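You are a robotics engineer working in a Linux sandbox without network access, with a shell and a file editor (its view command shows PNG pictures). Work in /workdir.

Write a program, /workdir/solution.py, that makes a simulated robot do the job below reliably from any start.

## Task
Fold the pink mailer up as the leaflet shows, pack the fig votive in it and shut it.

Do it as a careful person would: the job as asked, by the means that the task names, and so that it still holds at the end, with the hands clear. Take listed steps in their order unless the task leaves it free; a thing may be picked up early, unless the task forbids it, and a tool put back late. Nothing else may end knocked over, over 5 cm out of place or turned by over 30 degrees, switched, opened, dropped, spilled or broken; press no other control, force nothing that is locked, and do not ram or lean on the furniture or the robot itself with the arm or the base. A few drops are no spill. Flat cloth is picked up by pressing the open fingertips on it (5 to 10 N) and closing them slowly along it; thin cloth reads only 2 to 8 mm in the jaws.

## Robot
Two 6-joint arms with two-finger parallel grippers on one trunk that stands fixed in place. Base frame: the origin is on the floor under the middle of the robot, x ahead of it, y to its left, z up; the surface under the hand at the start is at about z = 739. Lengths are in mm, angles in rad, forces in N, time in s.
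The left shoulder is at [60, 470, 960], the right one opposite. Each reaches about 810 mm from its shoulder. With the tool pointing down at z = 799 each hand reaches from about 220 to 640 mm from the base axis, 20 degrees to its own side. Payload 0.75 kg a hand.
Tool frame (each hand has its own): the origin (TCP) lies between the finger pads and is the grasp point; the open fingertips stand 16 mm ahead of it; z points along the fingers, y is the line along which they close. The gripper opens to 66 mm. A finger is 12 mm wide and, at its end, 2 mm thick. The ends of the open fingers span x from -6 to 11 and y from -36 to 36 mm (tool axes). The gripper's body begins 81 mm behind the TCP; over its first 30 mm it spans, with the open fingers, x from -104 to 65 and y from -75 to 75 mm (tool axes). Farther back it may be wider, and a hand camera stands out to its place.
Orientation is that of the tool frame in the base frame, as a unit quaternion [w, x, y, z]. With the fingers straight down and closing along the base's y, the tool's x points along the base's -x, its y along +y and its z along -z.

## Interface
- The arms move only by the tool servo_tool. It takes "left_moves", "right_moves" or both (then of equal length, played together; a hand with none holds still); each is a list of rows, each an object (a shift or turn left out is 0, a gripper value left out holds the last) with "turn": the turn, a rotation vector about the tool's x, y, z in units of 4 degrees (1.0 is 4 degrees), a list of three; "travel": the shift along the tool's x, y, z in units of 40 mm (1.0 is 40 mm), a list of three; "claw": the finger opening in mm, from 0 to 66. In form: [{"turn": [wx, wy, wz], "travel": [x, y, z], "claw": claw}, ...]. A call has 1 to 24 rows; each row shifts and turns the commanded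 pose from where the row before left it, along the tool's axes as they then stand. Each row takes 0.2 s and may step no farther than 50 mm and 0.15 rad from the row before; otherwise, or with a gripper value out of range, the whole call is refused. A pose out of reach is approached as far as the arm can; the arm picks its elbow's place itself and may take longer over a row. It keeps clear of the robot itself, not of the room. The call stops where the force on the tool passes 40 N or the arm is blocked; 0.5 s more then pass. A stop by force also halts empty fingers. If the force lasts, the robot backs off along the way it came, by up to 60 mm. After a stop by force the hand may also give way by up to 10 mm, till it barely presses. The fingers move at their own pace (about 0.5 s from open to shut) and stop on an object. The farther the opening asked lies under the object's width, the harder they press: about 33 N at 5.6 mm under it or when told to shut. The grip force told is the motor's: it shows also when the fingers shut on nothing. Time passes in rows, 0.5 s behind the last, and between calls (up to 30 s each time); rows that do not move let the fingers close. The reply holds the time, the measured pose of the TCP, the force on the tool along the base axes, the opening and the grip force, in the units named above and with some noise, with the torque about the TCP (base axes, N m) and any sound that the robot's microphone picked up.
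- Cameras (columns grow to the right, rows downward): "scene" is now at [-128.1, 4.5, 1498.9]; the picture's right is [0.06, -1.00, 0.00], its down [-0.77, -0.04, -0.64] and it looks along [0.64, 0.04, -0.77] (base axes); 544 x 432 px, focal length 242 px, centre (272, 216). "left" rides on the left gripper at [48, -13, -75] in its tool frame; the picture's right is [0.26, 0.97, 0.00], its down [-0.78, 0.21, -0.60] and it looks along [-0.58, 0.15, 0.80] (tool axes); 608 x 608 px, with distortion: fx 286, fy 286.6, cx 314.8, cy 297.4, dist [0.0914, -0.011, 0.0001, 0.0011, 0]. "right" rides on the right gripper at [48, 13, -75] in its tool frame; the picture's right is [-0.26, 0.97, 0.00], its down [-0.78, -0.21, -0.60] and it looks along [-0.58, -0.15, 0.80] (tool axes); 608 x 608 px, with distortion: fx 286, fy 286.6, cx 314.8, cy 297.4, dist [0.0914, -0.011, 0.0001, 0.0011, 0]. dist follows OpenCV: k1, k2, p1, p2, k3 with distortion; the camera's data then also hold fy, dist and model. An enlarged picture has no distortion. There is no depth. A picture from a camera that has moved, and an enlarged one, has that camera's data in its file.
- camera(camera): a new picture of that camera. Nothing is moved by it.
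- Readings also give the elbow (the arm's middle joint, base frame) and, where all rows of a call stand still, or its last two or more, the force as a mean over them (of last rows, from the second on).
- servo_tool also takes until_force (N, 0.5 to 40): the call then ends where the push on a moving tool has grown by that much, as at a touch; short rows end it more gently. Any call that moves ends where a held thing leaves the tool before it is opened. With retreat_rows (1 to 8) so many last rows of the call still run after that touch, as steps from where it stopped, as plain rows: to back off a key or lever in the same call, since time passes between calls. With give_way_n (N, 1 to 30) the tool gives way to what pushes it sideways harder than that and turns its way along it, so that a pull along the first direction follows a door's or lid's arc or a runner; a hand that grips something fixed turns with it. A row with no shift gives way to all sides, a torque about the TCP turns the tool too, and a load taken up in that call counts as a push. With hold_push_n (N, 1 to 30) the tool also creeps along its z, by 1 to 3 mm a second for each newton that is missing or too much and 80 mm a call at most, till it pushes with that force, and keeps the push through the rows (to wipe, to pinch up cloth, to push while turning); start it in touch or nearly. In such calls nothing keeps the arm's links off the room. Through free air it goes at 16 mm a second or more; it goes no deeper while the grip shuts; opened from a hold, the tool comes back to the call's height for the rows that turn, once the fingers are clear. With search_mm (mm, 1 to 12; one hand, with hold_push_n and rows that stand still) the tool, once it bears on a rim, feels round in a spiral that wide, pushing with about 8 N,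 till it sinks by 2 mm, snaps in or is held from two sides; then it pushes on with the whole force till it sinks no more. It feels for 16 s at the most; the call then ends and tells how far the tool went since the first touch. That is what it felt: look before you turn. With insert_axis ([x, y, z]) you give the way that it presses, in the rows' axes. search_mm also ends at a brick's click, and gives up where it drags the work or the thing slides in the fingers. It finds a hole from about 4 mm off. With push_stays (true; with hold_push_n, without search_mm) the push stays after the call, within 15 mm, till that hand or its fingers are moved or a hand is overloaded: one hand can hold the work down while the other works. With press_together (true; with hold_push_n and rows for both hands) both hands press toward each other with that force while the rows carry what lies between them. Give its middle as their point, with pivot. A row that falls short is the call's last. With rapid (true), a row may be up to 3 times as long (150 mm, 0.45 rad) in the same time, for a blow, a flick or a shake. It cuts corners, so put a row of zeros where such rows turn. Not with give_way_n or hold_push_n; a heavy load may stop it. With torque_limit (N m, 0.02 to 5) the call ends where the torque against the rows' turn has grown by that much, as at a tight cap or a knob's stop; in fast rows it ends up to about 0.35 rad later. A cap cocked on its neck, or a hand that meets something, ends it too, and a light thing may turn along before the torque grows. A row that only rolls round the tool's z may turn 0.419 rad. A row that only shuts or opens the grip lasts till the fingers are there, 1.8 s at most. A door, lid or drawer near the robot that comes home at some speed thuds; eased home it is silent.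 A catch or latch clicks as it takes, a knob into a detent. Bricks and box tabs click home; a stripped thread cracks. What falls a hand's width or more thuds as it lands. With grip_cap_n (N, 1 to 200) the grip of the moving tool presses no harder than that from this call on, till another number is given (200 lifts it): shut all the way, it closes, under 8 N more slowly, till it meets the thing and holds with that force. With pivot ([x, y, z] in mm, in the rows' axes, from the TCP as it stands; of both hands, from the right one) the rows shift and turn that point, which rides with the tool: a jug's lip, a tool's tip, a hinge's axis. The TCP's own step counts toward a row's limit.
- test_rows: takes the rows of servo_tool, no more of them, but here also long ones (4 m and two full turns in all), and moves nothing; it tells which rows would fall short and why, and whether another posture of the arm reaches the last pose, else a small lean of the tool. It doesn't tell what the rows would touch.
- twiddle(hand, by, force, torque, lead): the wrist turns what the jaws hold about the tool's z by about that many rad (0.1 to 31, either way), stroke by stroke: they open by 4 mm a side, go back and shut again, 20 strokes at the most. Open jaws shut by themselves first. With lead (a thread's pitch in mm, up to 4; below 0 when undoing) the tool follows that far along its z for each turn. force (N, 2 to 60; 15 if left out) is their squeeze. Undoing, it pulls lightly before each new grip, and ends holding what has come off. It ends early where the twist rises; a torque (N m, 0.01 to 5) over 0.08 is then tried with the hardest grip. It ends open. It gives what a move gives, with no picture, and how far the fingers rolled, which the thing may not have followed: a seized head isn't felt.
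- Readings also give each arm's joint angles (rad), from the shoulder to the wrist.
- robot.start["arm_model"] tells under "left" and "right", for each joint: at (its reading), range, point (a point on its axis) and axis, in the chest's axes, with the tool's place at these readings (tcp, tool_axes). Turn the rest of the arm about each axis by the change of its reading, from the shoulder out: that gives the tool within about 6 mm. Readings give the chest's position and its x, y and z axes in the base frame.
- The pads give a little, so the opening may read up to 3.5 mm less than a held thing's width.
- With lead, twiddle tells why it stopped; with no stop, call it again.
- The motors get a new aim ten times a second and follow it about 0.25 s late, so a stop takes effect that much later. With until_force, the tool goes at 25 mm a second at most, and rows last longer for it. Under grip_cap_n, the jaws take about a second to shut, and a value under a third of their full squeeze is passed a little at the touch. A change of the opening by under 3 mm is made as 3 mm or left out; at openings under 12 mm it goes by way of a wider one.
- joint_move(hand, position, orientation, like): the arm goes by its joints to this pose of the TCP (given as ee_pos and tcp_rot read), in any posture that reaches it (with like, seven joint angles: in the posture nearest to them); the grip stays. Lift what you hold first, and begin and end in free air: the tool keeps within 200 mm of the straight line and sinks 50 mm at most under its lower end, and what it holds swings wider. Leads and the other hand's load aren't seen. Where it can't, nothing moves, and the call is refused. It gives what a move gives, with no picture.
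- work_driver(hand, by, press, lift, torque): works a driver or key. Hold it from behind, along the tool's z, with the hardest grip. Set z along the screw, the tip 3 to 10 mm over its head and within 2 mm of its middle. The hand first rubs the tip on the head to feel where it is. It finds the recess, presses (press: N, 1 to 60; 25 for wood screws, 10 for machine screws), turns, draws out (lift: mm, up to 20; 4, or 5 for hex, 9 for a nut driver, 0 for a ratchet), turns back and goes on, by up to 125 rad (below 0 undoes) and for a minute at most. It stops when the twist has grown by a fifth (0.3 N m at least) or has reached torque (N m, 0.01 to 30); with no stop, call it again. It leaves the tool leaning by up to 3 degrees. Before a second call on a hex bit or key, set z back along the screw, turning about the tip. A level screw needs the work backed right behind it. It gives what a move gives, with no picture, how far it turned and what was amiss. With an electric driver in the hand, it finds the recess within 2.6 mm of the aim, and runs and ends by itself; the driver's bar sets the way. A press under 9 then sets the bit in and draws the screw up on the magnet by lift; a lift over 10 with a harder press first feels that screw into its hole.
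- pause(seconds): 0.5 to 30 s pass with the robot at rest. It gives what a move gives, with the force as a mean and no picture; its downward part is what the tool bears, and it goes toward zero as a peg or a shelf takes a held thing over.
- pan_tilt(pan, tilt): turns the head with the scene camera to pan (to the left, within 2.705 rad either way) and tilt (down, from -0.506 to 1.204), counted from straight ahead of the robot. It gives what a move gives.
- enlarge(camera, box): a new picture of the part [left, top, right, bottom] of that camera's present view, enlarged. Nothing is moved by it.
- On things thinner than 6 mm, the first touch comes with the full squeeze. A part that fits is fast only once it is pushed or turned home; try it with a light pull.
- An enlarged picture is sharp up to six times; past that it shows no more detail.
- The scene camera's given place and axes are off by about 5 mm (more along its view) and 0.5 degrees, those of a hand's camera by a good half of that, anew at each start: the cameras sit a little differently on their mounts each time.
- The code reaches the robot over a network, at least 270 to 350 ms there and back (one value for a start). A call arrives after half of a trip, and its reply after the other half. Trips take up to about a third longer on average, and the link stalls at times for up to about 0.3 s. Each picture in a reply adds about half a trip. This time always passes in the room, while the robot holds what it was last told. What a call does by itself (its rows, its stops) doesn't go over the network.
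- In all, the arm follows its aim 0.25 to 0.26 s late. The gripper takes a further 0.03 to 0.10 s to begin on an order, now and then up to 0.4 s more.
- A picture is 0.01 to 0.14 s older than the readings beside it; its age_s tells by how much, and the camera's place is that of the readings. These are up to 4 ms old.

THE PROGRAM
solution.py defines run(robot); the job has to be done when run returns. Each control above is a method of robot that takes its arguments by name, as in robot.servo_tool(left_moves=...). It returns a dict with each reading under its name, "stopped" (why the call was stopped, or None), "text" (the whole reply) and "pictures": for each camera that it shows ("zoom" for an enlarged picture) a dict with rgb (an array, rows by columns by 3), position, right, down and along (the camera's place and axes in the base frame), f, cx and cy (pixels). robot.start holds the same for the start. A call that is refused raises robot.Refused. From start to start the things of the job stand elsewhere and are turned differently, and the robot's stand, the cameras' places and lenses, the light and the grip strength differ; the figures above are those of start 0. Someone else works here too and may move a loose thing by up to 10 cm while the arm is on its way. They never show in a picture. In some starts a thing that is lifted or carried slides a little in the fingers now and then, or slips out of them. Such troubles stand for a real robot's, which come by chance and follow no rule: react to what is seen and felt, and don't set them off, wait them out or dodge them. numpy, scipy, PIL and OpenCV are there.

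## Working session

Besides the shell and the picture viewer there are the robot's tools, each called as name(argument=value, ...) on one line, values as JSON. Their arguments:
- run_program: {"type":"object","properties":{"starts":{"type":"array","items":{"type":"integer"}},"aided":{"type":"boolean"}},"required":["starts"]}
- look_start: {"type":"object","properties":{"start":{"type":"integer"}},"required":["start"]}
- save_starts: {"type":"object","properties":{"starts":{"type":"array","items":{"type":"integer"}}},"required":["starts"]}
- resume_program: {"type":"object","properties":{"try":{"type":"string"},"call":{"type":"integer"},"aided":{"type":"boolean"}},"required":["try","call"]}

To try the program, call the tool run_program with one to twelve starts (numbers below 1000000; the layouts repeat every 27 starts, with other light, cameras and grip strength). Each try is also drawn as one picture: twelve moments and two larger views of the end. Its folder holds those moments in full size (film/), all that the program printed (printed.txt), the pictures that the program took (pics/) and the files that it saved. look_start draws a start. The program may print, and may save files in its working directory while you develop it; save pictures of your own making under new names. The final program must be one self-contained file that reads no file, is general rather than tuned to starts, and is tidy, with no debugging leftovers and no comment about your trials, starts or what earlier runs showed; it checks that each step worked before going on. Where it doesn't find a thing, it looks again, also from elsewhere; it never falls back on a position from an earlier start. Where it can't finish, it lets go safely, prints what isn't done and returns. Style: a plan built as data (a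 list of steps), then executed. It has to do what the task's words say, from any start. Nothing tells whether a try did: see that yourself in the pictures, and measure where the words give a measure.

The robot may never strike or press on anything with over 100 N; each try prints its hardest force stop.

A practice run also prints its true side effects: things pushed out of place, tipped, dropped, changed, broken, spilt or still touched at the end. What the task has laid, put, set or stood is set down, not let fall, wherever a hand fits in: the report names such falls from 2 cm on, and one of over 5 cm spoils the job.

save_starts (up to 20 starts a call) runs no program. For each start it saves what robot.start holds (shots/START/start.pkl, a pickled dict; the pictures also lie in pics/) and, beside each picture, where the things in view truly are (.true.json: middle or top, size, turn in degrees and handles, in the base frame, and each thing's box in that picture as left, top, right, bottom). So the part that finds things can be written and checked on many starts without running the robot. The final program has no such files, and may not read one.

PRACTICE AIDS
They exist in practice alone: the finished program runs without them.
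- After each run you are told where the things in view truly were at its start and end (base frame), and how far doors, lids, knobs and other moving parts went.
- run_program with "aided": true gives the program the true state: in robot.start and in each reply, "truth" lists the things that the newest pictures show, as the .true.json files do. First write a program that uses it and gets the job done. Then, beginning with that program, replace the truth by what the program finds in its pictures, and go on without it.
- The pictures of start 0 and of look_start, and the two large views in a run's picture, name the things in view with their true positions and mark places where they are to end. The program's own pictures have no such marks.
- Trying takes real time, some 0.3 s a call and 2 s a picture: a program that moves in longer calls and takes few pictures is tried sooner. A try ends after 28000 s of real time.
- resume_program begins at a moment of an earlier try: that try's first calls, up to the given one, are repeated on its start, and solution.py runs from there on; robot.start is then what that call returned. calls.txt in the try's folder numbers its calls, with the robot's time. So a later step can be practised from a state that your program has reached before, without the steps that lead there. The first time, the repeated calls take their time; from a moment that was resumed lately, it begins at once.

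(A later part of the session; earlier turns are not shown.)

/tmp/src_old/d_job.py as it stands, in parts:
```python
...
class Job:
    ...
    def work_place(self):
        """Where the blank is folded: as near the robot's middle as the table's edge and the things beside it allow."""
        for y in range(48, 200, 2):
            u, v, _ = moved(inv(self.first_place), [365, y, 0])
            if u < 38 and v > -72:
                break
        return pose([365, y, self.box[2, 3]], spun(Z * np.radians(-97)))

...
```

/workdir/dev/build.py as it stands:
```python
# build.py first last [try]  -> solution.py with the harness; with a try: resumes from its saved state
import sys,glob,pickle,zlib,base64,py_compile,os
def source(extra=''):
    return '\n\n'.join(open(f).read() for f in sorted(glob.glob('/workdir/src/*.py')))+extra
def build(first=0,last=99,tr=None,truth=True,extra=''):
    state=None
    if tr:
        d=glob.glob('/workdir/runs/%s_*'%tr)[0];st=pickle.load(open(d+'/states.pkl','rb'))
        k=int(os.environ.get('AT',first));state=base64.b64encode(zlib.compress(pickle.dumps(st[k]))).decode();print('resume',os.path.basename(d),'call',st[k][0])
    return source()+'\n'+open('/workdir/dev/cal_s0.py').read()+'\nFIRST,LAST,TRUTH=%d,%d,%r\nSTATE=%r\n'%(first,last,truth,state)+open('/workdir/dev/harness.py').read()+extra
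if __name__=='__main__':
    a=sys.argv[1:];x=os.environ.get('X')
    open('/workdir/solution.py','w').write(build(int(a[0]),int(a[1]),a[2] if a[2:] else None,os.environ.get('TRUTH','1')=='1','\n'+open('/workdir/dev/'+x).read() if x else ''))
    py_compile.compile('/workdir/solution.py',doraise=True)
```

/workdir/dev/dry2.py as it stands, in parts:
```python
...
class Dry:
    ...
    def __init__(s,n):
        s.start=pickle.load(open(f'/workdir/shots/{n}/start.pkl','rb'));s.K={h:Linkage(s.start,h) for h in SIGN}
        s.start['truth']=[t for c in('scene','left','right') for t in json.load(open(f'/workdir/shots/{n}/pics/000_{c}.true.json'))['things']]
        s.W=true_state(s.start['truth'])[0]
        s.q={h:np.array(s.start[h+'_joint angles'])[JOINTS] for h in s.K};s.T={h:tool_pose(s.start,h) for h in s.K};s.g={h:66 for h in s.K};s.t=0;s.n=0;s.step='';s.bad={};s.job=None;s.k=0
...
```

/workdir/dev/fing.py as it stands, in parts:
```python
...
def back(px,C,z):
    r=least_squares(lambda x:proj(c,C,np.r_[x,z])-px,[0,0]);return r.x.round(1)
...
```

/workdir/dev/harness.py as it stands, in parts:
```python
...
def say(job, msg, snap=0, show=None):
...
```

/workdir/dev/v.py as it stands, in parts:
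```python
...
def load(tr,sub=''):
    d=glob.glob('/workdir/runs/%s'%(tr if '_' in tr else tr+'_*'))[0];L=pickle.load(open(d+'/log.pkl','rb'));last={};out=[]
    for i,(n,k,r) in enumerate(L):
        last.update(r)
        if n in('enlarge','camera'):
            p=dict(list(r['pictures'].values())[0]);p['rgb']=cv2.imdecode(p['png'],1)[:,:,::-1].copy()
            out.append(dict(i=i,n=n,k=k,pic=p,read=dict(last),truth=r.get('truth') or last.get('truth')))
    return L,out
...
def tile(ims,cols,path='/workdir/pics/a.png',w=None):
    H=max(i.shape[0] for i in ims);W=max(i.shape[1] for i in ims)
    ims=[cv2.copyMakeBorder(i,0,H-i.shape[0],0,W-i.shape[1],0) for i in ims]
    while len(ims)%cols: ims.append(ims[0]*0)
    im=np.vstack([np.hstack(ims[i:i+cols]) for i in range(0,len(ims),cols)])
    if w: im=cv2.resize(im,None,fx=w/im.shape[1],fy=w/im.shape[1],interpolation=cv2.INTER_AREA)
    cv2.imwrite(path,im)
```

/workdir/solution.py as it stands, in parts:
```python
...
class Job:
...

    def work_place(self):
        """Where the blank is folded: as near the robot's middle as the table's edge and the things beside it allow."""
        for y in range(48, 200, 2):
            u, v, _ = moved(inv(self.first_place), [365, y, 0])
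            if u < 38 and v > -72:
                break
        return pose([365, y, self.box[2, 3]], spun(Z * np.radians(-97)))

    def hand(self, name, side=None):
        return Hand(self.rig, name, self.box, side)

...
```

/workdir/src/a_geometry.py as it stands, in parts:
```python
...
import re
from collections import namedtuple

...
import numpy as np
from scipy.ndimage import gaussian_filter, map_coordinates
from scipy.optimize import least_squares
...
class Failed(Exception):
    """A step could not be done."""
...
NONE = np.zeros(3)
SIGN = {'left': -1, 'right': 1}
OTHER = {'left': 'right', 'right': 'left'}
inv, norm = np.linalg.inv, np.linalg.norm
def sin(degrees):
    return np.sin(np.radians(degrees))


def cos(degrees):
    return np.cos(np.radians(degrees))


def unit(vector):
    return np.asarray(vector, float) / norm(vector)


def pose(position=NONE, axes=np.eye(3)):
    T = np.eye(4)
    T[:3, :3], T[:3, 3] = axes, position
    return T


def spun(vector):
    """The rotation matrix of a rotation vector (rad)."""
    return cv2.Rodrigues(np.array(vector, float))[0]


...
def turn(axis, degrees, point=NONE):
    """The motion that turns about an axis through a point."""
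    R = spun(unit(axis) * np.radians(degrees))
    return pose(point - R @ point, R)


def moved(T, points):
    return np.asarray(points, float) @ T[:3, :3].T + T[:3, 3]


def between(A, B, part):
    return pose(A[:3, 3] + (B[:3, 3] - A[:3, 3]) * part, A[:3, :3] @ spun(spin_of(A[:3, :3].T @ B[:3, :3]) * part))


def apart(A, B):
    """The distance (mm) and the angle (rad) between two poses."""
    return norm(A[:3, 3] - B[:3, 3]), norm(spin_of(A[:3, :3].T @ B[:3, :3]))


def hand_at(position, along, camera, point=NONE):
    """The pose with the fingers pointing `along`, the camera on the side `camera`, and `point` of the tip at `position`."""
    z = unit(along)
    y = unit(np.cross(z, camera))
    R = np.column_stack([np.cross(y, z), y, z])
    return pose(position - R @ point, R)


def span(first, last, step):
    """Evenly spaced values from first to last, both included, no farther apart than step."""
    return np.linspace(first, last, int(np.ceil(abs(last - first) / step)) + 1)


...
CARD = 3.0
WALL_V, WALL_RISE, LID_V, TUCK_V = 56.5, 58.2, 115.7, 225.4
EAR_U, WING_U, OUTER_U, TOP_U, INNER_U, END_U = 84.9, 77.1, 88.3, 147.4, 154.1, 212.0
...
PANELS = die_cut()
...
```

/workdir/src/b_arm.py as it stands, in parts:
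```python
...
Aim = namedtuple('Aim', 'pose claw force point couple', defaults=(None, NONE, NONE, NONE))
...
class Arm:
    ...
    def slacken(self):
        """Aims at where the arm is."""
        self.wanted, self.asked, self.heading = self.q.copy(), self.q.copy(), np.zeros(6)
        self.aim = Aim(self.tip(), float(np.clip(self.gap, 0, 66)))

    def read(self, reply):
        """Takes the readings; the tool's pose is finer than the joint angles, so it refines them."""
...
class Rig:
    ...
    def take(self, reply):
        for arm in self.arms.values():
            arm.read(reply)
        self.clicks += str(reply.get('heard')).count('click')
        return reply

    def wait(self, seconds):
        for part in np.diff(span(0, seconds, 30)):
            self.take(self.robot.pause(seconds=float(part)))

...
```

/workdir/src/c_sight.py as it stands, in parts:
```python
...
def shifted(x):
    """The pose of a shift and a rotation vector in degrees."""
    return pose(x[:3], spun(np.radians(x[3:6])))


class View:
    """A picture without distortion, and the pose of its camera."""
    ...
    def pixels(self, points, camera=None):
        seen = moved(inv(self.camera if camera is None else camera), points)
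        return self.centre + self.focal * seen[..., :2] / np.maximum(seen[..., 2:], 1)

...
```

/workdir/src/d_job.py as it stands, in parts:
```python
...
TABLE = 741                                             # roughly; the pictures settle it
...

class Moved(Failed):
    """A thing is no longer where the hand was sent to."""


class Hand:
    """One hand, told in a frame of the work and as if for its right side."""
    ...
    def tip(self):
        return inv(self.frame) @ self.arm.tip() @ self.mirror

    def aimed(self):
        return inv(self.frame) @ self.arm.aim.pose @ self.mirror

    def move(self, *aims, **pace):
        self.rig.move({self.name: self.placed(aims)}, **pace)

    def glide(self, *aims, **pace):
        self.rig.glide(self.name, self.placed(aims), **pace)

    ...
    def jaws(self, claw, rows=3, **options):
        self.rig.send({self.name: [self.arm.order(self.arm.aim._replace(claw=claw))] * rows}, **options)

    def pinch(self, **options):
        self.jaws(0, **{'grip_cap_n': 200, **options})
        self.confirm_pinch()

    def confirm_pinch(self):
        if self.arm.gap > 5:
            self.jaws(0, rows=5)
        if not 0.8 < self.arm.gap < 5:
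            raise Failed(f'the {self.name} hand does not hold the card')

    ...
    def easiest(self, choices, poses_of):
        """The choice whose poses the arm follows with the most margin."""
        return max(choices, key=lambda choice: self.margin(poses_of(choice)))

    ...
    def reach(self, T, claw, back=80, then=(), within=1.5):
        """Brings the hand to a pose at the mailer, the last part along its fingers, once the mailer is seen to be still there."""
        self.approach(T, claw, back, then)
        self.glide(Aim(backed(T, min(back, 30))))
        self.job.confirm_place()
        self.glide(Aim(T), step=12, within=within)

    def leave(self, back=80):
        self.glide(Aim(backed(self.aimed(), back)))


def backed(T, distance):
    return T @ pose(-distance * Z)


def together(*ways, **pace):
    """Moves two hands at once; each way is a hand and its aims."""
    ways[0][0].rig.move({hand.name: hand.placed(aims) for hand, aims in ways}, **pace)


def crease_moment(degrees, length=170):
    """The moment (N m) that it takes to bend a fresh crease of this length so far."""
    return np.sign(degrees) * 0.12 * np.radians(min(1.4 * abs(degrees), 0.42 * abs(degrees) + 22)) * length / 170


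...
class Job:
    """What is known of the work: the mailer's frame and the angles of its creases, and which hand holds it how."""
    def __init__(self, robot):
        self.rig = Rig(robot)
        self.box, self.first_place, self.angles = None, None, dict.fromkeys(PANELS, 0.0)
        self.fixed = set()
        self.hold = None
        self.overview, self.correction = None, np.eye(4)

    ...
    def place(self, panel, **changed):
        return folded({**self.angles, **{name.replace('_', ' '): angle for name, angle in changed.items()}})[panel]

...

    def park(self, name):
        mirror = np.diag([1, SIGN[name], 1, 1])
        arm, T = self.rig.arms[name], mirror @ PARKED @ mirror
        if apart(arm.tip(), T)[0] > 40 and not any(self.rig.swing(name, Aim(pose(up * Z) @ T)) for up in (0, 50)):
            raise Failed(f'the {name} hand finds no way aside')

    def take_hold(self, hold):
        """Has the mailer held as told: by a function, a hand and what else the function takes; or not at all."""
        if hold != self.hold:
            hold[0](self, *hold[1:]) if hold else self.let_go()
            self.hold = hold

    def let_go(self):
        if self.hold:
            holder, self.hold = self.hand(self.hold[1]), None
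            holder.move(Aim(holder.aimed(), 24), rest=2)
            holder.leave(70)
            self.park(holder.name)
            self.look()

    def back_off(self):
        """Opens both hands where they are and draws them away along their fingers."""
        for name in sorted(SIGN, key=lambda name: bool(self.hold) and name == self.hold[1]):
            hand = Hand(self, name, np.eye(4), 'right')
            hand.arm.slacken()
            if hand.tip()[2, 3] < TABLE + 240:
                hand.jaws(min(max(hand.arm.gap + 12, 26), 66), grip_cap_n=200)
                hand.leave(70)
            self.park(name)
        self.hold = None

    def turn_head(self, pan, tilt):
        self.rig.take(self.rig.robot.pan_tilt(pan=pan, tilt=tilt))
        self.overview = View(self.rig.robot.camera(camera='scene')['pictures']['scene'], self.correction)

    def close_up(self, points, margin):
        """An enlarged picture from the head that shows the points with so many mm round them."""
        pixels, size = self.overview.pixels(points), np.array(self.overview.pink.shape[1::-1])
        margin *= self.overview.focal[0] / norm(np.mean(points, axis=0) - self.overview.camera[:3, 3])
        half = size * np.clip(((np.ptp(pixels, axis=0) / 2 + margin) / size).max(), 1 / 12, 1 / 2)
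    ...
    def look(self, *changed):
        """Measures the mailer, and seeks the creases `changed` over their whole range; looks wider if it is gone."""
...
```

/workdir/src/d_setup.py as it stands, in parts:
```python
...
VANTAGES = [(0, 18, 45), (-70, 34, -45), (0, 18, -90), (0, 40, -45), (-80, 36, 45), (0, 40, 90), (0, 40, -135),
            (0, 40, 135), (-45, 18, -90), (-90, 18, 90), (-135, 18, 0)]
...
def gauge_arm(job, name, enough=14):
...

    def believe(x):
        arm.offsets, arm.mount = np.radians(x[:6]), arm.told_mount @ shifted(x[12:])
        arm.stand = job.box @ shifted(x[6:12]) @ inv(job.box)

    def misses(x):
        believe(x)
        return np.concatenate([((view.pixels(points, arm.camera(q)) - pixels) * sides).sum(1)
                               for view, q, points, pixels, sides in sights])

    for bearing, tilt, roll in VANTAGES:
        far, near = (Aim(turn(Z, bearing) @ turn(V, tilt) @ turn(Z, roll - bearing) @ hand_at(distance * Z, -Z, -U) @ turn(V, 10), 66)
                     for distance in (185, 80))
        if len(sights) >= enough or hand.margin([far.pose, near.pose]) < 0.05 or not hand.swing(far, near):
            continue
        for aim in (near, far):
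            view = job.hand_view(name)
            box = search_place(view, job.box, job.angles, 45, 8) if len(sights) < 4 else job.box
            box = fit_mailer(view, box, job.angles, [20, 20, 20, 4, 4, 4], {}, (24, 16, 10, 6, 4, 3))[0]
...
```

View /workdir/start0/pics/000_scene.png

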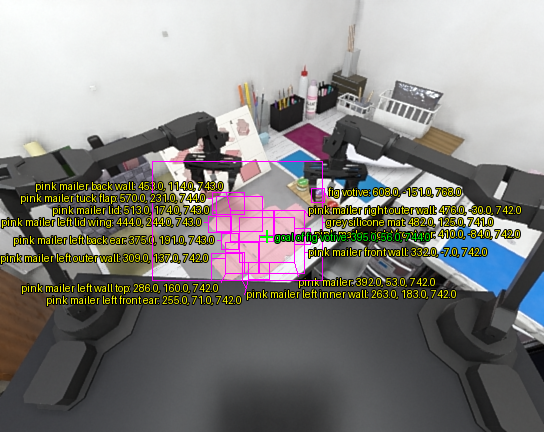

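```bash
cd /workdir; ls runs/057_start0 runs/057_start0/film | head -40; cat shots/0/pics/000_scene.true.json | python3 -c "
import json,sys
d=json.load(sys.stdin)
for t in d['things']: print(t)
"; tail -5 runs/057_start0/printed.txt; tail -3 runs/057_start0/calls.txt
```

```text
runs/057_start0:
calls.txt
film
film.png
log.pkl
pics
printed.txt
solution.py
states.pkl

runs/057_start0/film:
00_709s.png
01_709s.png
02_747s.png
03_747s.png
04_747s.png
05_787s.png
06_787s.png
07_831s.png
08_831s.png
09_831s.png
10_831s.png
11_831s.png
{'name': 'pink mailer', 'centre': [392.0, 53.0, 742.0], 'size': [176.0, 113.0, 3.0], 'yaw': -45.0, 'tilt': 0, 'foot_top_z': [741.0, 744.0], 'box': [239, 217, 294, 262]}
{'name': 'fig votive', 'centre': [608.0, -151.0, 768.0], 'size': [52.0, 52.0, 35.0], 'yaw': 139.0, 'tilt': 0, 'foot_top_z': [750.0, 785.0], 'box': [311, 188, 324, 202]}
{'name': 'pink mailer inside', 'top': [395.0, 56.0, 744.0], 'size': [132.0, 86.0], 'yaw': -45.0}
{'name': 'pink mailer left back ear', 'centre': [375.0, 191.0, 743.0], 'handles': [[358.0, 202.0, 743.0]], 'moves': 'turns', 'axis': [0.71, 0.71, 0.01], 'pivot': [394.0, 174.0, 743.0], 'now': -0.0, 'shut_open': [90.0, 0.0], 'box': [221, 233, 238, 249]}
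{'name': 'pink mailer left lid wing', 'centre': [444.0, 244.0, 743.0], 'handles': [[438.0, 267.0, 743.0]], 'moves': 'turns', 'axis': [0.71, 0.71, 0.01], 'pivot': [457.0, 227.0, 743.0], 'now': 0.0, 'shut_open': [90.0, 0.0], 'box': [208, 216, 231, 232]}
{'name': 'pink mailer left outer wall', 'centre': [309.0, 137.0, 742.0], 'moves': 'turns', 'axis': [0.71, 0.71, 0.0], 'pivot': [330.0, 116.0, 742.0], 'now': -0.0, 'shut_open': [90.0, 0.0], 'box': [225, 242, 258, 273]}
{'name': 'pink mailer left wall top', 'centre': [286.0, 160.0, 742.0], 'moves': 'turns', 'axis': [0.71, 0.71, 0.0], 'pivot': [288.0, 157.0, 742.0], 'now': -0.0, 'shut_open': [90.0, 0.0], 'box': [225, 252, 244, 273]}
{'name': 'pink mailer back wall', 'centre': [453.0, 114.0, 743.0], 'moves': 'turns', 'axis': [0.71, -0.71, 0.0], 'pivot': [432.0, 93.0, 742.0], 'now': 0.2, 'shut_open': [90.0, 0.0], 'box': [230, 210, 273, 241]}
{'name': 'pink mailer left inner wall', 'centre': [263.0, 183.0, 742.0], 'handles': [[248.0, 198.0, 742.0]], 'moves': 'turns', 'axis': [0.71, 0.71, 0.0], 'pivot': [283.0, 162.0, 742.0], 'now': -0.0, 'shut_open': [90.0, 0.0], 'box': [211, 253, 242, 280]}
{'name': 'grey silicone mat', 'centre': [482.0, 125.0, 741.0], 'size': [473.0, 615.0, 1.0], 'yaw': -135.0, 'tilt': 1, 'foot_top_z': [739.0, 742.0], 'box': [152, 161, 321, 280]}
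{'name': 'pink mailer lid', 'centre': [513.0, 174.0, 743.0], 'moves': 'turns', 'axis': [0.71, -0.71, 0.0], 'pivot': [474.0, 135.0, 743.0], 'now': 0.1, 'shut_open': [90.0, 0.0], 'box': [216, 196, 262, 231]}
{'name': 'pink mailer right front ear', 'centre': [410.0, -84.0, 742.0], 'handles': [[427.0, -95.0, 742.0]], 'moves': 'turns', 'axis': [-0.71, -0.71, 0.0], 'pivot': [391.0, -68.0, 742.0], 'now': 0.0, 'shut_open': [90.0, 0.0], 'box': [294, 228, 310, 244]}
{'name': 'pink mailer front wall', 'centre': [332.0, -7.0, 742.0], 'moves': 'turns', 'axis': [-0.71, 0.71, 0.0], 'pivot': [352.0, 13.0, 742.0], 'now': 0.0, 'shut_open': [90.0, 0.0], 'box': [259, 235, 304, 273]}
{'name': 'pink mailer left front ear', 'centre': [255.0, 71.0, 742.0], 'handles': [[244.0, 87.0, 742.0]], 'moves': 'turns', 'axis': [0.71, 0.71, 0.0], 'pivot': [271.0, 52.0, 742.0], 'now': 0.0, 'shut_open': [90.0, 0.0], 'box': [248, 262, 269, 279]}
{'name': 'pink mailer tuck flap', 'centre': [570.0, 231.0, 744.0], 'handles': [[583.0, 244.0, 744.0]], 'moves': 'turns', 'axis': [0.71, -0.71, 0.0], 'pivot': [552.0, 212.0, 744.0], 'now': -0.0, 'shut_open': [90.0, 0.0], 'box': [212, 192, 244, 214]}
{'name': 'pink mailer right outer wall', 'centre': [476.0, -30.0, 742.0], 'moves': 'turns', 'axis': [-0.71, -0.71, 0.0], 'pivot': [455.0, -9.0, 742.0], 'now': -0.0, 'shut_open': [90.0, 0.0], 'box': [274, 210, 304, 234]}
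press box -1,1,0 0/0 lid=91 tuck=89 |l -26,-53,69 e0,1,0 r1,0,0 F-4,-4,10 g55 
press box -1,1,0 0/0 |l -25,-52,69 e1,1,4 r1,0,0 F-6,-7,14 g55 
home box -1,1,0 0/0 |l -25,-52,69 e1,1,4 r1,0,0 F-6,-7,14 g55 
look box -1,1,0 0/0 f=89 b=91 lid=91 tuck=89 Lfe=90 Lbe=90 Llidw=98 Lo=90 Lt=83 Li=96 Rfe=90 Rlidw=93 Rt=82 
look box 0,0,0 0/0 f=89 b=91 lid=91 tuck=89 Lfe=90 Lbe=90 Llidw=98 Lo=90 Lt=83 Li=96 Rfe=90 Rlidw=93 Rt=82 
368 809.8 s enlarge
369 830.8 s pause
370 831.1 s enlarge
```

```bash
cd /workdir/dev; cat > vv0.py <<'EOF'
from v import *
import json
ims=[]
for n in range(27):
    st=pickle.load(open(f'/workdir/shots/{n}/start.pkl','rb'))
    T={t['name']:t for c in('scene','left','right') for t in json.load(open(f'/workdir/shots/{n}/pics/000_{c}.true.json'))['things']}
    names=[k for k in T if 'mailer' not in k]
    c=np.array(T['fig votive']['centre']) if 'fig votive' in T else np.array([612,-125,768.])
    row=[]
    for cam,r in (('scene',28),):
        v=View(st['pictures'][cam]);p=v.pixels(c+[0,0,10]).astype(int)
        im=np.uint8(st['pictures'][cam]['rgb'][p[1]-r:p[1]+r,p[0]-r:p[0]+r,::-1]);im=cv2.resize(im,(170,170),interpolation=cv2.INTER_CUBIC)
        cv2.putText(im,str(n),(3,16),0,.5,(0,255,0),2);ims.append(im)
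    if n<17: print(n,T.get('fig votive',{}).get('yaw'),names)
tile(ims,9)
EOF
python3 vv0.py; grep -l "take the votive" ../runs/*/printed.txt
```

```text
0 139.0 ['fig votive', 'grey silicone mat']
1 -36.0 ['fig votive', 'grey silicone mat']
2 -23.0 ['fig votive', 'grey silicone mat']
3 128.0 ['fig votive', 'rose votive', 'grey silicone mat']
4 -6.0 ['fig votive', 'grey silicone mat']
5 170.0 ['fig votive', 'grey silicone mat']
6 -53.0 ['fig votive', 'stencil wallet', 'olive craft mat', 'grey silicone mat']
7 -37.0 ['fig votive', 'grey silicone mat']
8 -37.0 ['fig votive', 'grey silicone mat']
9 -37.0 ['fig votive', 'grey silicone mat']
10 -37.0 ['fig votive', 'grey silicone mat']
11 -37.0 ['fig votive', 'grey silicone mat']
12 -37.0 ['fig votive', 'grey silicone mat']
13 -37.0 ['fig votive', 'cedar votive', 'grey silicone mat']
14 -37.0 ['fig votive', 'cedar votive', 'grey silicone mat']
15 -37.0 ['fig votive', 'cedar votive', 'votive board']
16 -37.0 ['fig votive', 'cedar votive', 'grey silicone mat']
../runs/051_start0/printed.txt
../runs/052_start0/printed.txt
```

View /workdir/pics/a.png

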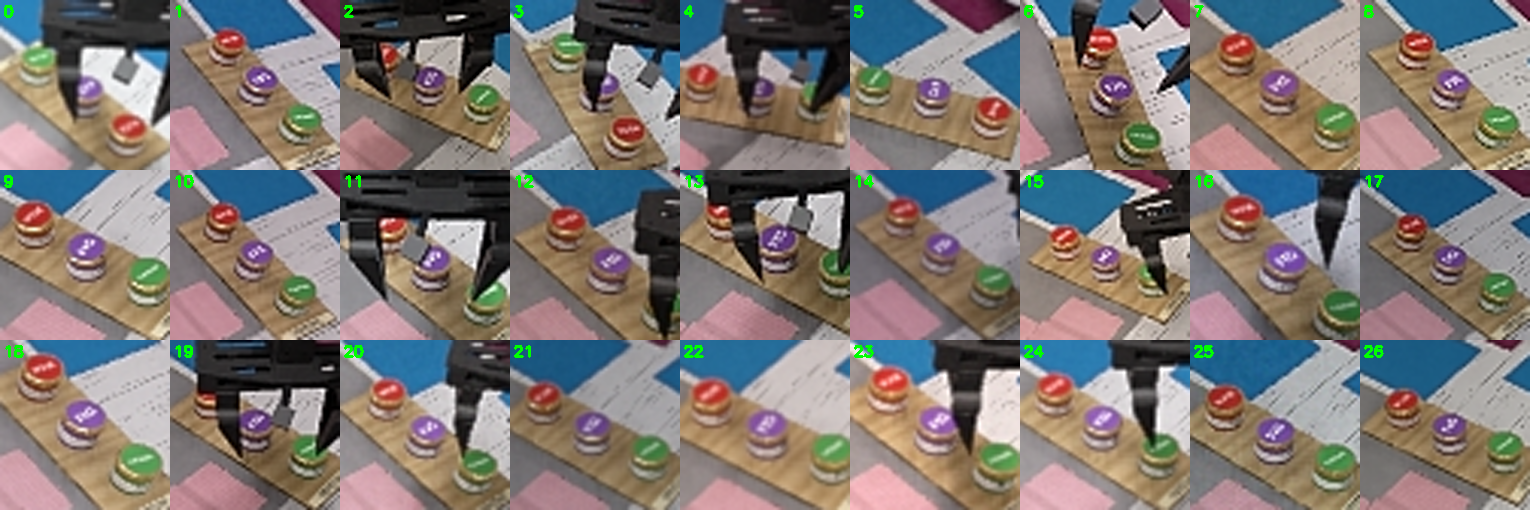

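```bash
cd /workdir; python3 - <<'EOF'
import re
p='src/d_job.py';s=open(p).read()
a=s.index("    def take_hold(self, hold):");b=s.index("    def turn_head(")
s=s[:a]+'''    def take_hold(self, hold):
        """Has the mailer held as told, or not at all."""
        if hold != self.hold:
            hold.take(self, hold.hand) if hold else self.let_go()
            self.hold = hold

    def let_go(self):
        if self.hold:
            hold, self.hold = self.hold, None
            hold.leave(self.hand(hold.hand))
            self.park(hold.hand)
            self.look()

    def withdraw(self, name):
        """Opens a hand where it has got to, draws it away along its fingers and parks it."""
        hand = Hand(self, name, np.eye(4), 'right')
        hand.arm.slacken()
        if hand.tip()[2, 3] < TABLE + 240:
            hand.jaws(min(max(hand.arm.gap + 12, 26), 66), grip_cap_n=200)
            hand.leave(70)
        self.park(name)

    def back_off(self):
        """Takes both hands off the work, the one that holds it last."""
        hold, self.hold = self.hold, None
        for name in sorted(SIGN, key=lambda name: bool(hold) and name == hold.hand):
            if hold and name == hold.hand:
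                self.rig.arms[name].slacken()
                hold.leave(self.hand(name))
                self.park(name)
            self.withdraw(name)

'''+s[b:]
s=s.replace('''class Moved(Failed):''','''# A way to hold the mailer while it is worked on: how the hand takes hold, which hand, and how it lets go.
Hold = namedtuple('Hold', 'take hand leave')


class Moved(Failed):''').replace("may be\n\n\n# A way","may be\n# A way")
s=s.replace('''        self.glide(Aim(backed(self.aimed(), back)))

''','''        self.glide(Aim(backed(self.aimed(), back)))

    def release(self):
        self.move(Aim(self.aimed(), 26), rest=2)
        self.leave(70)

''')
s=s.replace('''    def park(self, name):''','''    def work_place(self):
        """Where the mailer is folded: before the robot, with the lid away from it, on the patch that the blank covered."""
        def in_patch(y):
            u, v, _ = moved(inv(self.first_place), [365, y, 0])
            return u < 38 and v > -72

        y = next((y for y in range(48, 200, 2) if in_patch(y)), self.first_place[1, 3])
        return pose([365, y, self.box[2, 3]], spun(Z * np.radians(-97)))

    def park(self, name):''')
open(p,'w').write(s)

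p='src/d_setup.py';s=open(p).read()
s=s.replace('''        arm.stand = job.box @ shifted(x[6:12]) @ inv(job.box)

''','''        arm.stand = job.box @ shifted(x[6:12]) @ inv(job.box)

''').replace('''    for bearing, tilt, roll in VANTAGES:''','''    believe(x)
    arm.slacken()
    for bearing, tilt, roll in VANTAGES:''')
open(p,'w').write(s)
EOF
cat > src/e_steps.py <<'EOF'
# ---------------------------------------------------------------- front and back wall

FRONT_CREASE, BACK_CREASE, LID_CREASE = (PANELS[name].point for name in ('front wall', 'back wall', 'lid'))


def on_front_wall(u, height, angle=90, lean=0, camera=U):
    """The pose that pinches the front wall from above, leaning by `lean` to the right."""
    point = FRONT_CREASE + [u, 0, height]
    return turn(-U, angle - 90, FRONT_CREASE) @ turn(V, lean, point) @ hand_at(point, -Z, camera)


def lift_front_wall(job):
    """One fingertip pins the floor at the crease while the other hooks the wall's edge and the hand rolls inward."""
    hand = job.hand('left')
    u = hand.easiest([40, 25, -25, -40], lambda u: [pose(-30 * V) @ on_front_wall(u, 0), on_front_wall(u, 0, 140)])

    def span_of(tilt, gap, height=3.5):
        pivot = np.array([u, 3 - WALL_V, height])
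        return turn(-U, tilt, pivot) @ hand_at(pivot, -Z, U, [0, -gap / 2, 0])

    def pinning(tilt, gap, claw, press=16):
        return Aim(span_of(tilt, gap), claw, -press * Z, -gap / 2 * V)

    def stroke(gap):
        hand.move(*[pinning(tilt, gap, 0) for tilt in span(0, 48, 6)], bend=2.5)
        job.rig.wait(4)
        say(job, 'stroked')
        hand.move(pinning(36, gap, 0, 12), rest=0)
        hand.move(pinning(36, 66, 66, 7), step=3)
        hand.move(*[pinning(tilt, 66, 66, 7) for tilt in span(30, 0, 6)], bend=4)

    hand.reach(span_of(-2, 66, 10), 66, then=[span_of(50, 57)], within=1)
    hand.move(Aim(span_of(-2, 66, 4.5)), pinning(-2, 66, 66), step=3)
    say(job, 'pinned')
    if job.angles['front wall'] < 8:
        hand.jaws(0, rows=4, grip_cap_n=10)
        hand.move(*[pinning(tilt, 60, 0) for tilt in (-1.6, -1.2, -0.5)], rest=0)
        say(job, 'hooked')
        stroke(57)
    if job.angles['front wall'] < 20:
        hand.move(pinning(0, 66, 66), pinning(0, 52, 0), step=3, rest=3, grip_cap_n=10)
        stroke(52)
    for gap in (44, 36, 28, 20, 12, 4):
        hand.move(pinning(2, gap, gap - 3 if gap > 5 else 0, 13), step=2, grip_cap_n=20 if gap > 30 else 200)
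    say(job, 'wedged')
    hand.move(*[pinning(tilt, 4, 0, 5) for tilt in [*span(5, 42, 8), *span(34, 0, 8)]], bend=4)
    hand.move(pinning(0, 40, 40, 5), step=4)
    hand.leave()
    job.park('left')


def set_front_wall(job, bend=143, seconds=50):
    """Holds the wall over-bent until it stays upright."""
    hand, start = job.hand('left'), job.angles['front wall']
    u = hand.easiest([40, 25, -25, -40], lambda u: [on_front_wall(u, 20, angle) for angle in (start, 90, bend)])

    def bent(angle):
        return Aim(on_front_wall(u, 20, angle), 0, -6 * Z, NONE, -U * crease_moment(angle) * min(1, (angle - start) / 40))

    hand.reach(on_front_wall(u, 20, start), 30, then=[bent(bend).pose])
    hand.pinch()
    hand.move(*[bent(angle) for angle in span(start, bend, 8)], bend=4)
    say(job, 'bent')
    job.rig.wait(seconds)
    hand.move(*[Aim(on_front_wall(u, 20, angle)) for angle in span(bend - 10, 90, 10)], bend=5)
    hand.jaws(30)
    hand.leave()
    job.park('left')


def heeled(part):
    """The blank with its right side lifted, by this part of the full way."""
    return pose(4 * part * Z) @ turn(-V, 25 * part, -137 * U)


def hold_to_heel(job, name):
    """Takes the front wall, lifts the blank's right side by it while the lid lies flat, and turns the lid to the right hand."""
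    job.let_go()
    holder, heel = job.hand(name, 'right'), job.angles['back wall'] < 15
    goal = pose([365, *job.first_place[1:3, 3]], spun(Z * np.radians(-106)))

    def way(grip):
        up = [heeled(part) @ grip for part in span(0, 1, 0.25)] if heel else [grip, pose(4 * Z) @ grip]
        return up + [between(np.eye(4), inv(job.box) @ goal, part) @ up[-1] for part in span(0.1, 1, 0.15)]

    grips = [on_front_wall(u, 18, 87, lean, -U) for u in (-22, 22) for lean in (-14, -7, 0)]
    job.grip = holder.easiest(grips, lambda grip: way(grip) + [inv(job.box) @ goal @ grip])
    holder.reach(job.grip, 30, then=way(job.grip))
    holder.pinch()
    holder.glide(*map(Aim, way(job.grip)), step=8, bend=3, within=2)
    job.box = goal
    say(job, 'heeled', snap=1)
    holder.confirm_pinch()


def set_down(holder):
    holder = holder.job.hand(holder.name, 'right')
    holder.move(Aim(holder.job.grip, 0), step=8, bend=3)
    holder.release()


def raise_back_wall(job, bend=144, lid_back=55, seconds=50):
    """The right hand takes the lid and carries it forward, which bends the back wall up and the lid back."""
    holder, hand, start = job.hand('left', 'right'), job.hand('right'), job.angles['back wall']
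    in_jaws = hand_at([47, 190, CARD / 2], [-cos(5), 0, -sin(5)], -V)

    def carrying(wall, lid, heel=0):
        floor = heeled(heel) @ turn(U, -2 * heel, FRONT_CREASE)
        T = floor @ job.place('lid', back_wall=wall, lid=lid) @ in_jaws
        hinge = moved(floor @ job.place('back wall', back_wall=wall), LID_CREASE)
        along, across = np.array([[0, cos(wall), sin(wall)], [0, -sin(wall), cos(wall)]]) @ floor[:3, :3].T
        sideways = (crease_moment(wall) - crease_moment(lid)) / 0.059 * min(1, (wall - way[0][0]) / 15)
        force = sideways * across - np.interp(wall, [0, 20, 90, 140], [0, 3, 3, 1]) * along
        return Aim(T, 0, force, moved(inv(T), hinge), crease_moment(lid) * U)

    way = [(0, 0, 1), (15, 10, 0.95), (30, 10, 0.6), (45, 8, 0.25), (60, 5, 0), (75, 0, 0), (90, 0, 0)]
    way += [(wall, -lid_back * (wall - 90) / (bend - 90), 0) for wall in span(100, bend, 12)]
    if start >= 15:
        way = [(start, job.angles['lid'], 0)] + [(wall, min(lid, job.angles['lid']), 0) for wall, lid, _ in way if wall > start + 8]
    aims = [carrying(*angles) for angles in way]
    hand.reach(aims[0].pose, 60, back=115, then=[aim.pose for aim in aims], within=3)
    say(job, 'there', snap=1)
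    hand.pinch()
    for aim, (wall, lid, heel) in zip(aims[1:], way[1:]):
        hold = heeled(heel) @ turn(U, np.interp(wall, [90, 125], [0, 16]), FRONT_CREASE) @ job.grip
        together((hand, [aim]), (holder, [Aim(hold, 0, -0.7 * aim.force[1] * V - 3 * Z * (heel == 0))]), step=8, bend=4)
    say(job, 'bent', snap=1)
    job.rig.wait(seconds)
    rest = [Aim(job.place('lid', back_wall=wall, lid=lid) @ in_jaws) for wall, lid in [(115, -0.8 * lid_back), (90, -0.55 * lid_back)]]
    together((hand, rest), (holder, [Aim(turn(U, out, FRONT_CREASE) @ job.grip) for out in (14, -5)]), step=8, bend=4)
    hand.jaws(50)
    say(job, 'free')
    hand.leave(110)
    job.park('right')
EOF
cat > src/f_sides.py <<'EOF'
# ---------------------------------------------------------------- ears and side walls

# A fingertip's way from behind an ear until the ear is over-bent: its place, the hand's lean, nod, roll and opening.
EAR_WAYS = {
    'front': [(116, -84, 27, 25, 0, 0, 0), (125, -68, 28, 25, 0, 0, 0), (122, -46, 29, 25, 0, 0, 0),
              (109, -30, 29, 22, -3, 0, 0), (90, -22, 30, 18, -7, 0, 0), (73, -24, 30, 15, -10, 0, 0),
              (63, -30, 29, 15, -10, 0, 0), (55, -38, 29, 15, -10, 0, 0)],
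    'back': [(119, 86, 26, 30, 0, 30, 50), (125, 65, 28, 30, 0, 30, 50), (120, 45, 30, 30, 0, 30, 50),
             (108, 31, 31, 21, 6, 30, 40), (94, 25, 32, 12, 12, 30, 24), (73, 26, 32, 5, 17, 30, 14),
             (61, 35, 31, 5, 20, 30, 14), (53, 46, 30, 5, 20, 30, 14)],
}


def fingertip(u, v, z, lean, nod, roll, gap):
    """One fingertip at a point; the hand leans to the right, nods toward the front, and is rolled."""
    point = np.array([u, v, z], float)
    return Aim(turn(U, nod, point) @ turn(V, lean, point) @ turn(Z, roll, point) @ hand_at(point, -Z, -U, [0, gap / 2, 0]), gap)


def beside(point, tilt, finger=0, nod=0):
    """The pose that closes across the side wall, tilted outward, with the point `finger` mm out from between the tips."""
    along = [-sin(tilt) * cos(nod), sin(nod), -cos(tilt) * cos(nod)]
    return hand_at(np.array(point, float), along, -V, [0, -finger, 0])


SIDE_CREASE = PANELS['right outer wall'].point
SIDE_GRIP = beside([EAR_U, 31, 29], 3, nod=22)


def hold_and_place(job, name, first, grip):
    """Pinches the mailer at `first`, sets it at the work place if it stands elsewhere, and bears down on it at `grip`."""
    holder, goal = job.hand(name), job.work_place()
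    shift = inv(holder.frame) @ goal @ inv(job.box) @ holder.frame
    away = any(np.greater(apart(job.box, goal), (10, 0.06)))
    way = [pose(4 * Z) @ between(np.eye(4), shift, part) @ grip for part in (0, 0.33, 0.67, 1)] * away
    holder.reach(first, 26, back=70, then=way)
    holder.pinch()
    if away:
        holder.glide(*map(Aim, way), Aim(shift @ grip), step=8, bend=3)
        job.box = goal
    job.hand(name).move(Aim(grip, 0, -6 * Z))
    say(job, 'holds')
    holder.confirm_pinch()
    job.look()


def hold_front(job, name):
    """A hand pinches the front wall on its own side."""
    job.let_go()
    lean = 16 if job.angles[f'{name} outer wall'] > 20 else 25
    hold_and_place(job, name, *[on_front_wall(45, 30, angle, lean, -U) for angle in (job.angles['front wall'], 88)])


def hold_side(job, name):
    """A hand pinches the locked side wall on its own side."""
    job.let_go()
    hold_and_place(job, name, SIDE_GRIP, SIDE_GRIP)


def hold_ear(job, name):
    """A hand pinches the back ear on its own side and presses it to the floor, which draws the back wall upright."""
    job.take_hold(Hold(hold_front, OTHER[name], Hand.release))
    holder, start = job.hand(name), job.angles['back wall']

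    def grip(wall):
        return turn(U, wall - 90, BACK_CREASE) @ SIDE_GRIP

    holder.reach(grip(start), 34, back=60, then=[grip(93)])
    holder.pinch(grip_cap_n=20)
    holder.move(*[Aim(grip(wall), 0, -3 * Z) for wall in span(start, 91, 5)], bend=3, rest=0)
    holder.move(Aim(grip(92), 0, -6 * Z), rest=3, grip_cap_n=200)
    say(job, 'down')
    eased = turn(U, -4, BACK_CREASE) @ holder.tip()
    holder.move(Aim(eased, 0, -4 * Z, moved(inv(eased), BACK_CREASE + EAR_U * U)), bend=2)
    job.angles['back wall'] = 88
    say(job, 'holds')
    job.let_go()


def fold_ear(job, side, wall, seconds=3):
    """A fingertip pushes the ear round until it lies nearly flat on its wall; it springs back to a right angle."""
    hand = job.hand(side)
    aims = [fingertip(*place) for place in EAR_WAYS[wall]]
    hand.reach(aims[0].pose, aims[0].claw, back=70, then=[aim.pose for aim in aims], within=3)
    hand.move(*aims[1:], step=8, bend=4)
    job.rig.wait(seconds)
    say(job, 'held')
    hand.move(*aims[-2:2:-1], step=6, bend=4)
    hand.leave(70)
    job.park(side)


def raise_outer_wall(job, side, v=-25):
    """The holder heels the blank so that a finger gets under the side flap, which the finger then lifts."""
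    holder, hand = job.hand(OTHER[side]), job.hand(side)
    grip = holder.aimed()

    def lifting(angle):
        point = SIDE_CREASE + [104 * cos(angle) + 2 * sin(angle), v, 104 * sin(angle) + 4 * cos(angle)]
        return beside(point, np.interp(angle, [0, 90], [60, 25]), 33)

    arc = [lifting(angle) for angle in span(0, 96, 8)]
    holder.move(Aim(turn(V, 6, SIDE_CREASE) @ grip), step=4, bend=2)
    hand.reach(pose(36 * U + 2 * Z) @ arc[0], 66, back=50, then=arc)
    hand.glide(Aim(arc[0]), step=8)
    say(job, 'under')
    together((hand, [Aim(arc[2])]), (holder, [Aim(grip, 0, -6 * Z)]), step=4, bend=2)
    hand.move(*map(Aim, arc[3:]), step=10, bend=4)
    say(job, 'up')
    hand.move(*map(Aim, arc[-2:3:-1]), step=10, bend=4)
    hand.glide(Aim(pose(45 * U) @ arc[4]))
    job.park(side)


# The inner fingertip's way that folds the inner wall over and down: its u and z, the hand's tilt, nod and opening.
INNER_WALL_WAY = [(178, 42, 45, 0, 30), (160, 68, 42, 0, 36), (135, 88, 38, 0, 44), (108, 99, 34, 0, 52),
                  (86, 102, 30, 0, 60), (66, 96, 30, 0, 60), (51, 82, 30, 2, 60), (45, 63, 28, 5, 58),
                  (46, 45, 20, 8, 50), (51, 30, 12, 11, 42), (56, 17, 5, 13, 35), (61, 12, 0, 14, 29)]


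def lock_inner_wall(job, side, v=-8):
    """One finger folds the inner wall over the ears while the other backs the outer wall; a squeeze clicks it home."""
    hand, clicks = job.hand(side), job.rig.clicks

    def squeezing(z, tilt=0, press=0):
        return Aim(beside([89.5, v, z], tilt, 4.5, 14), 0, -press * Z)

    aims = [Aim(beside([u, v, z], tilt, -gap / 2, nod), gap) for u, z, tilt, nod, gap in INNER_WALL_WAY]
    hand.reach(pose(20 * U) @ aims[0].pose, aims[0].claw, back=40, then=[aim.pose for aim in aims], within=3)
    hand.move(*aims, step=8, bend=4)
    say(job, 'over')
    for _ in range(4):
        hand.move(squeezing(12), step=3, rest=4, grip_cap_n=200)
        say(job, 'squeezed')
        if hand.arm.gap > 11:
            hand.move(squeezing(12, 10), squeezing(12), bend=2)
            say(job, 'rocked')
        hand.jaws(0, grip_cap_n=7)
        hand.move(squeezing(7, press=8), step=1.5, rest=2)
        say(job, 'slid')
        if job.rig.clicks > clicks:
            break
        hand.move(Aim(beside([90.5, v, 14], 0, 10, 14), 20), step=3)
    else:
        raise Failed(f'the {side} inner wall did not click')
    hand.move(Aim(squeezing(10).pose, 26), step=3, rest=2)
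    hand.leave(80)
    job.park(side)
    locked = {f'{side} outer wall': 90, f'{side} wall top': 82, f'{side} inner wall': 97,
              f'{side} front ear': 90, f'{side} back ear': 90}
    job.angles.update(locked)
    job.fixed.update(locked)
EOF
cat > src/h_lid.py <<'EOF'
# ---------------------------------------------------------------- the lid

TUCK_CREASE = PANELS['tuck flap'].point
ON_TUCK = hand_at([50, TUCK_V + 30, CARD / 2], [-cos(20), -sin(20), 0], V)
# A fingertip's way from behind a wing until it is over-bent: its u and z on the flat lid, the hand's lean and nod.
WING_WAY = [(114, -18, 45, 0), (114, 2, 45, 2), (107, 22, 48, 10), (93, 36, 52, 17), (77, 40, 56, 22),
            (60, 35, 60, 26), (48, 24, 62, 28), (43, 14, 62, 28)]


def hold_tuck(job, name):
    """A hand pinches the tuck flap from its own side."""
    job.let_go()
    hand, grip = job.hand(name), job.place('tuck flap') @ ON_TUCK
    later = [(-18, 70), (-18, 142)] if name == 'left' else [(45, 66)]
    hand.reach(grip @ pose(3 * V), 26, back=60, within=2,
               then=[job.place('tuck flap', lid=lid, tuck_flap=tuck) @ ON_TUCK for lid, tuck in later])
    hand.move(Aim(grip, 0), rest=3, grip_cap_n=200)
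    say(job, 'holds')
    hand.confirm_pinch()


def leave_tuck(hand):
    """Opens, and goes off over the flap's free edge and to the side."""
    clear = hand.tip() @ pose(5 * V)
    hand.move(Aim(clear, 30), rest=3)
    hand.glide(Aim(clear @ pose([25, 0, -12])), Aim(clear @ pose([35, 0, -70])), step=10)


def bend_tuck(job, lid, tuck):
    """The holder brings the lid and the tuck flap to these angles, and bears down a little while the lid is upright."""
    hand = job.hand(job.hold.hand)
    grip = inv(job.place('tuck flap')) @ hand.tip()

    def bearing(lid, tuck):
        T = job.place('tuck flap', lid=lid, tuck_flap=tuck) @ grip
        crease = moved(inv(T) @ job.place('lid', lid=lid), TUCK_CREASE + 50 * U)
        return Aim(T, 0, -np.interp(lid, [0, 30], [3, 0]) * Z, crease)

    first = np.array([job.angles['lid'], job.angles['tuck flap']])
    steps = [first + ([lid, tuck] - first) * part for part in span(0, 1, 8 / max(*abs([lid, tuck] - first), 1))[1:]]
    hand.move(*[bearing(*angles) for angles in steps], step=8, bend=4)
    job.angles.update({'lid': lid, 'tuck flap': tuck})
    say(job, 'bent')
    hand.confirm_pinch()


def crease_tuck(job, bend=142, seconds=8):
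    """The holder rolls the tuck flap well past a right angle."""
    bend_tuck(job, -18, bend)
    job.rig.wait(seconds)
    bend_tuck(job, -18, 66)


def fold_wing(job, side, seconds=4):
    """A fingertip pushes the wing round until it lies nearly flat on the lid, which the other hand holds."""
    hand, lid = job.hand(side), job.place('lid')

    def pushing(u, z, lean, nod):
        along = [-sin(lean) * cos(nod), -cos(lean) * cos(nod), -sin(nod)]
        return Aim(lid @ hand_at([u, LID_V + 62, z], along, -V), 0)

    aims = [pushing(*place) for place in WING_WAY]
    hand.reach(aims[0].pose, 0, back=60, then=[aim.pose for aim in aims], within=3)
    hand.move(*aims[1:], step=8, bend=4)
    say(job, 'pushed')
    job.rig.wait(seconds)
    hand.move(*aims[-2:2:-1], step=6, bend=4)
    hand.leave(60)
    job.park(side)


def draw_lid(job):
    """Bends the lid forward until its wings are in the box; it springs back to about upright."""
    bend_tuck(job, 15, 70)
    job.look()
    bend_tuck(job, 46, 70)
    job.rig.wait(3)
    job.look()
    bend_tuck(job, 16, 70)
    job.let_go()


def on_corner(job, lid, tuck, gap=None, roll=0, u=28, leg=28, steep=26):
    """One fingertip on the lid and the other on the tuck flap, astride their crease; `roll` lifts the second one off."""
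    on_lid = TUCK_CREASE + [u, -leg, -CARD / 2]
    across = moved(turn(U, tuck, TUCK_CREASE), TUCK_CREASE + [u, leg, -CARD / 2]) - on_lid
    out, gap = np.cross(unit(across), U), gap or norm(across)
    T = pose(unit(across) * gap / 2) @ hand_at(on_lid, -cos(steep) * U - sin(steep) * out, out, [-4.8, 0, 0])
    return Aim(job.place('lid', lid=lid) @ turn(U, -roll, on_lid) @ T, gap)


def tuck_in(job, tuck=118):
    """The left hand squeezes the tuck flap inward, carries the lid down until the flap is behind the front wall, and presses it home."""
    hand, lid, first = job.hand('left'), job.angles['lid'], job.angles['tuck flap']
    wide = on_corner(job, lid - 4, first - 8, 62)
    hand.reach(wide.pose, wide.claw, back=60, then=[on_corner(job, angle, tuck).pose for angle in (lid, 45, 68)], within=2)
    say(job, 'astride')
    hand.move(*[on_corner(job, lid + 3, angle) for angle in span(first - 8, tuck, 8)], step=4, bend=3)
    say(job, 'squeezed', snap=1)
    hand.move(*[on_corner(job, angle, tuck) for angle in span(lid, 69, 6)[1:]], step=6, bend=3)
    say(job, 'in', snap=1)
    hand.move(on_corner(job, 69, tuck, 44, 22), on_corner(job, 69, tuck, 56, 48), step=4, bend=4)
    say(job, 'off')
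    for angle in (76, 83, 90, 93):
        hand.move(on_corner(job, angle, tuck, 56, 48 + angle - 69)._replace(force=-3 * Z * (angle > 85)), step=3, bend=3)
    say(job, 'home', snap=1)
    hand.glide(Aim(pose(40 * Z) @ hand.aimed()), step=4)
    hand.glide(Aim(pose(60 * Z) @ hand.aimed()))
    job.park('left')
    job.angles['tuck flap'] = 89
EOF
cat > src/p_plan.py <<'EOF'
# ---------------------------------------------------------------- the plan

# A step: what it is called, its action, how the mailer is held for it, and the angles that must be seen at its end.
Step = namedtuple('Step', 'text action hold ends', defaults=(None, {}))
HEELED, EAR, SIDE = Hold(hold_to_heel, 'left', set_down), Hold(hold_ear, 'right', Hand.release), Hold(hold_side, 'left', Hand.release)
FRONT = {name: Hold(hold_front, name, Hand.release) for name in SIGN}
TUCK = {name: Hold(hold_tuck, name, leave_tuck) for name in SIGN}

PLAN = [
    Step('find the blank', find_blank),
    Step('gauge the left arm', partial(gauge_arm, name='left')),
    Step('gauge the right arm', partial(gauge_arm, name='right')),
    Step('settle the frame', settle_frame),
    Step('lift the front wall', lift_front_wall, ends={'front wall': (38, 100)}),
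    Step('set the front wall', set_front_wall, ends={'front wall': (82, 100)}),
    Step('raise the back wall', raise_back_wall, HEELED, {'back wall': (76, 100), 'lid': (-50, -5)}),
    *[Step(f'fold the {side} {wall} ear', partial(fold_ear, side=side, wall=wall), FRONT[OTHER[side]],
           {f'{side} {wall} ear': (70, 108)}) for side in ('right', 'left') for wall in ('back', 'front')],
    *[Step(f'raise the {side} outer wall', partial(raise_outer_wall, side=side), FRONT[OTHER[side]],
           {f'{side} outer wall': (30, 64)}) for side in ('left', 'right')],
    Step('lock the left inner wall', partial(lock_inner_wall, side='left'), EAR),
    Step('lock the right inner wall', partial(lock_inner_wall, side='right'), SIDE),
    Step('pack the fig votive', pack_votive),
    Step('crease the tuck flap', crease_tuck, TUCK['left'], {'tuck flap': (45, 90)}),
    *[Step(f'fold the {side} wing', partial(fold_wing, side=side), TUCK[OTHER[side]], {f'{side} lid wing': (72, 115)})
      for side in ('right', 'left')],
    Step('draw the lid forward', draw_lid, TUCK['right'], {'lid': (-12, 40)}),
    Step('tuck the lid in', tuck_in, ends={'lid': (80, 100)}),
]


def is_done(job, step):
    """Looks at the mailer and tells whether it stands as the step ought to leave it."""
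    job.look(*step.ends)
    return all(low <= job.angles[panel] <= high for panel, (low, high) in step.ends.items())


def carry_out(job, step, tries=4):
    """Does a step; where that fails, takes the hands off, looks how things stand and begins the step anew."""
    for tries_left in reversed(range(tries)):
        try:
            job.take_hold(step.hold)
            step.action(job)
            job.angles.update({panel: np.mean(limits) for panel, limits in step.ends.items()})
            if is_done(job, step):
                return
            raise Failed('the card does not stand as it should')
        except Failed as trouble:
            say(job, f'TROUBLE {trouble}', trouble=1)
            if not tries_left or job.box is None:
                raise
        job.back_off()
        if is_done(job, step) and step.ends:
            return


def run(robot):
    job = Job(robot)
    for number, step in enumerate(PLAN):
        try:
            carry_out(job, step)
        except (Failed, robot.Refused) as trouble:
            print(f'Could not {step.text}: {trouble}. Not done:', '; '.join(later.text for later in PLAN[number:]))
            with suppress(Failed, robot.Refused):
                job.back_off()
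            return
    print('The mailer is folded, packed and shut.')
EOF
sed -i 's/^from collections import namedtuple/from collections import namedtuple\nfrom contextlib import suppress\nfrom functools import partial/; s/import gaussian_filter, map_coordinates/import map_coordinates/; /import least_squares/d' src/a_geometry.py
python3 - <<'EOF'
p='/workdir/src/d_job.py';s=open(p).read()
s=s.replace("        self.hold = None\n        self.overview,","        self.hold, self.grip = None, None\n        self.overview,")
open(p,'w').write(s)
EOF
cd dev; cat > vv1.py <<'EOF'
from v import *
ims=[]
for tr in ('058_start0','058_start2','058_start7','058_start12'):
    L,out=load(tr)
    fig=[t for t in L[0][2]['truth'] if t['name']=='fig votive']
    print(tr,len(out),fig[0]['centre'] if fig else None)
    n=0
    for o in out:
        rgb=np.float32(o['pic']['rgb']);r,g,b=rgb.transpose(2,0,1)
        m=(b>1.1*r)&(r>1.2*g)&(b>60)
        if m.sum()>500 and o['k'].get('camera')=='right' and n<2:
            ims.append(o['pic']['rgb'][:,:,::-1].copy());n+=1;print(o['i'],m.sum(),np.median(rgb[m],axis=0))
tile(ims,4,w=1600)
EOF
sed -i 's/^def pack_votive.*//' ../src/g_votive.py; echo "
def pack_votive(job): pass" >> ../src/g_votive.py; python3 vv1.py
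```

```text
058_start0 6 [608.0, -151.0, 768.0]
058_start2 43 [546.0, -90.0, 768.0]
87 978 [106.  66. 135.]
94 1104 [111.  70. 137.]
058_start7 6 [577.0, -18.0, 768.0]
058_start12 43 [648.0, -89.0, 768.0]
87 1276 [152.  93. 189.]
90 2989 [153.  92. 191.]
```

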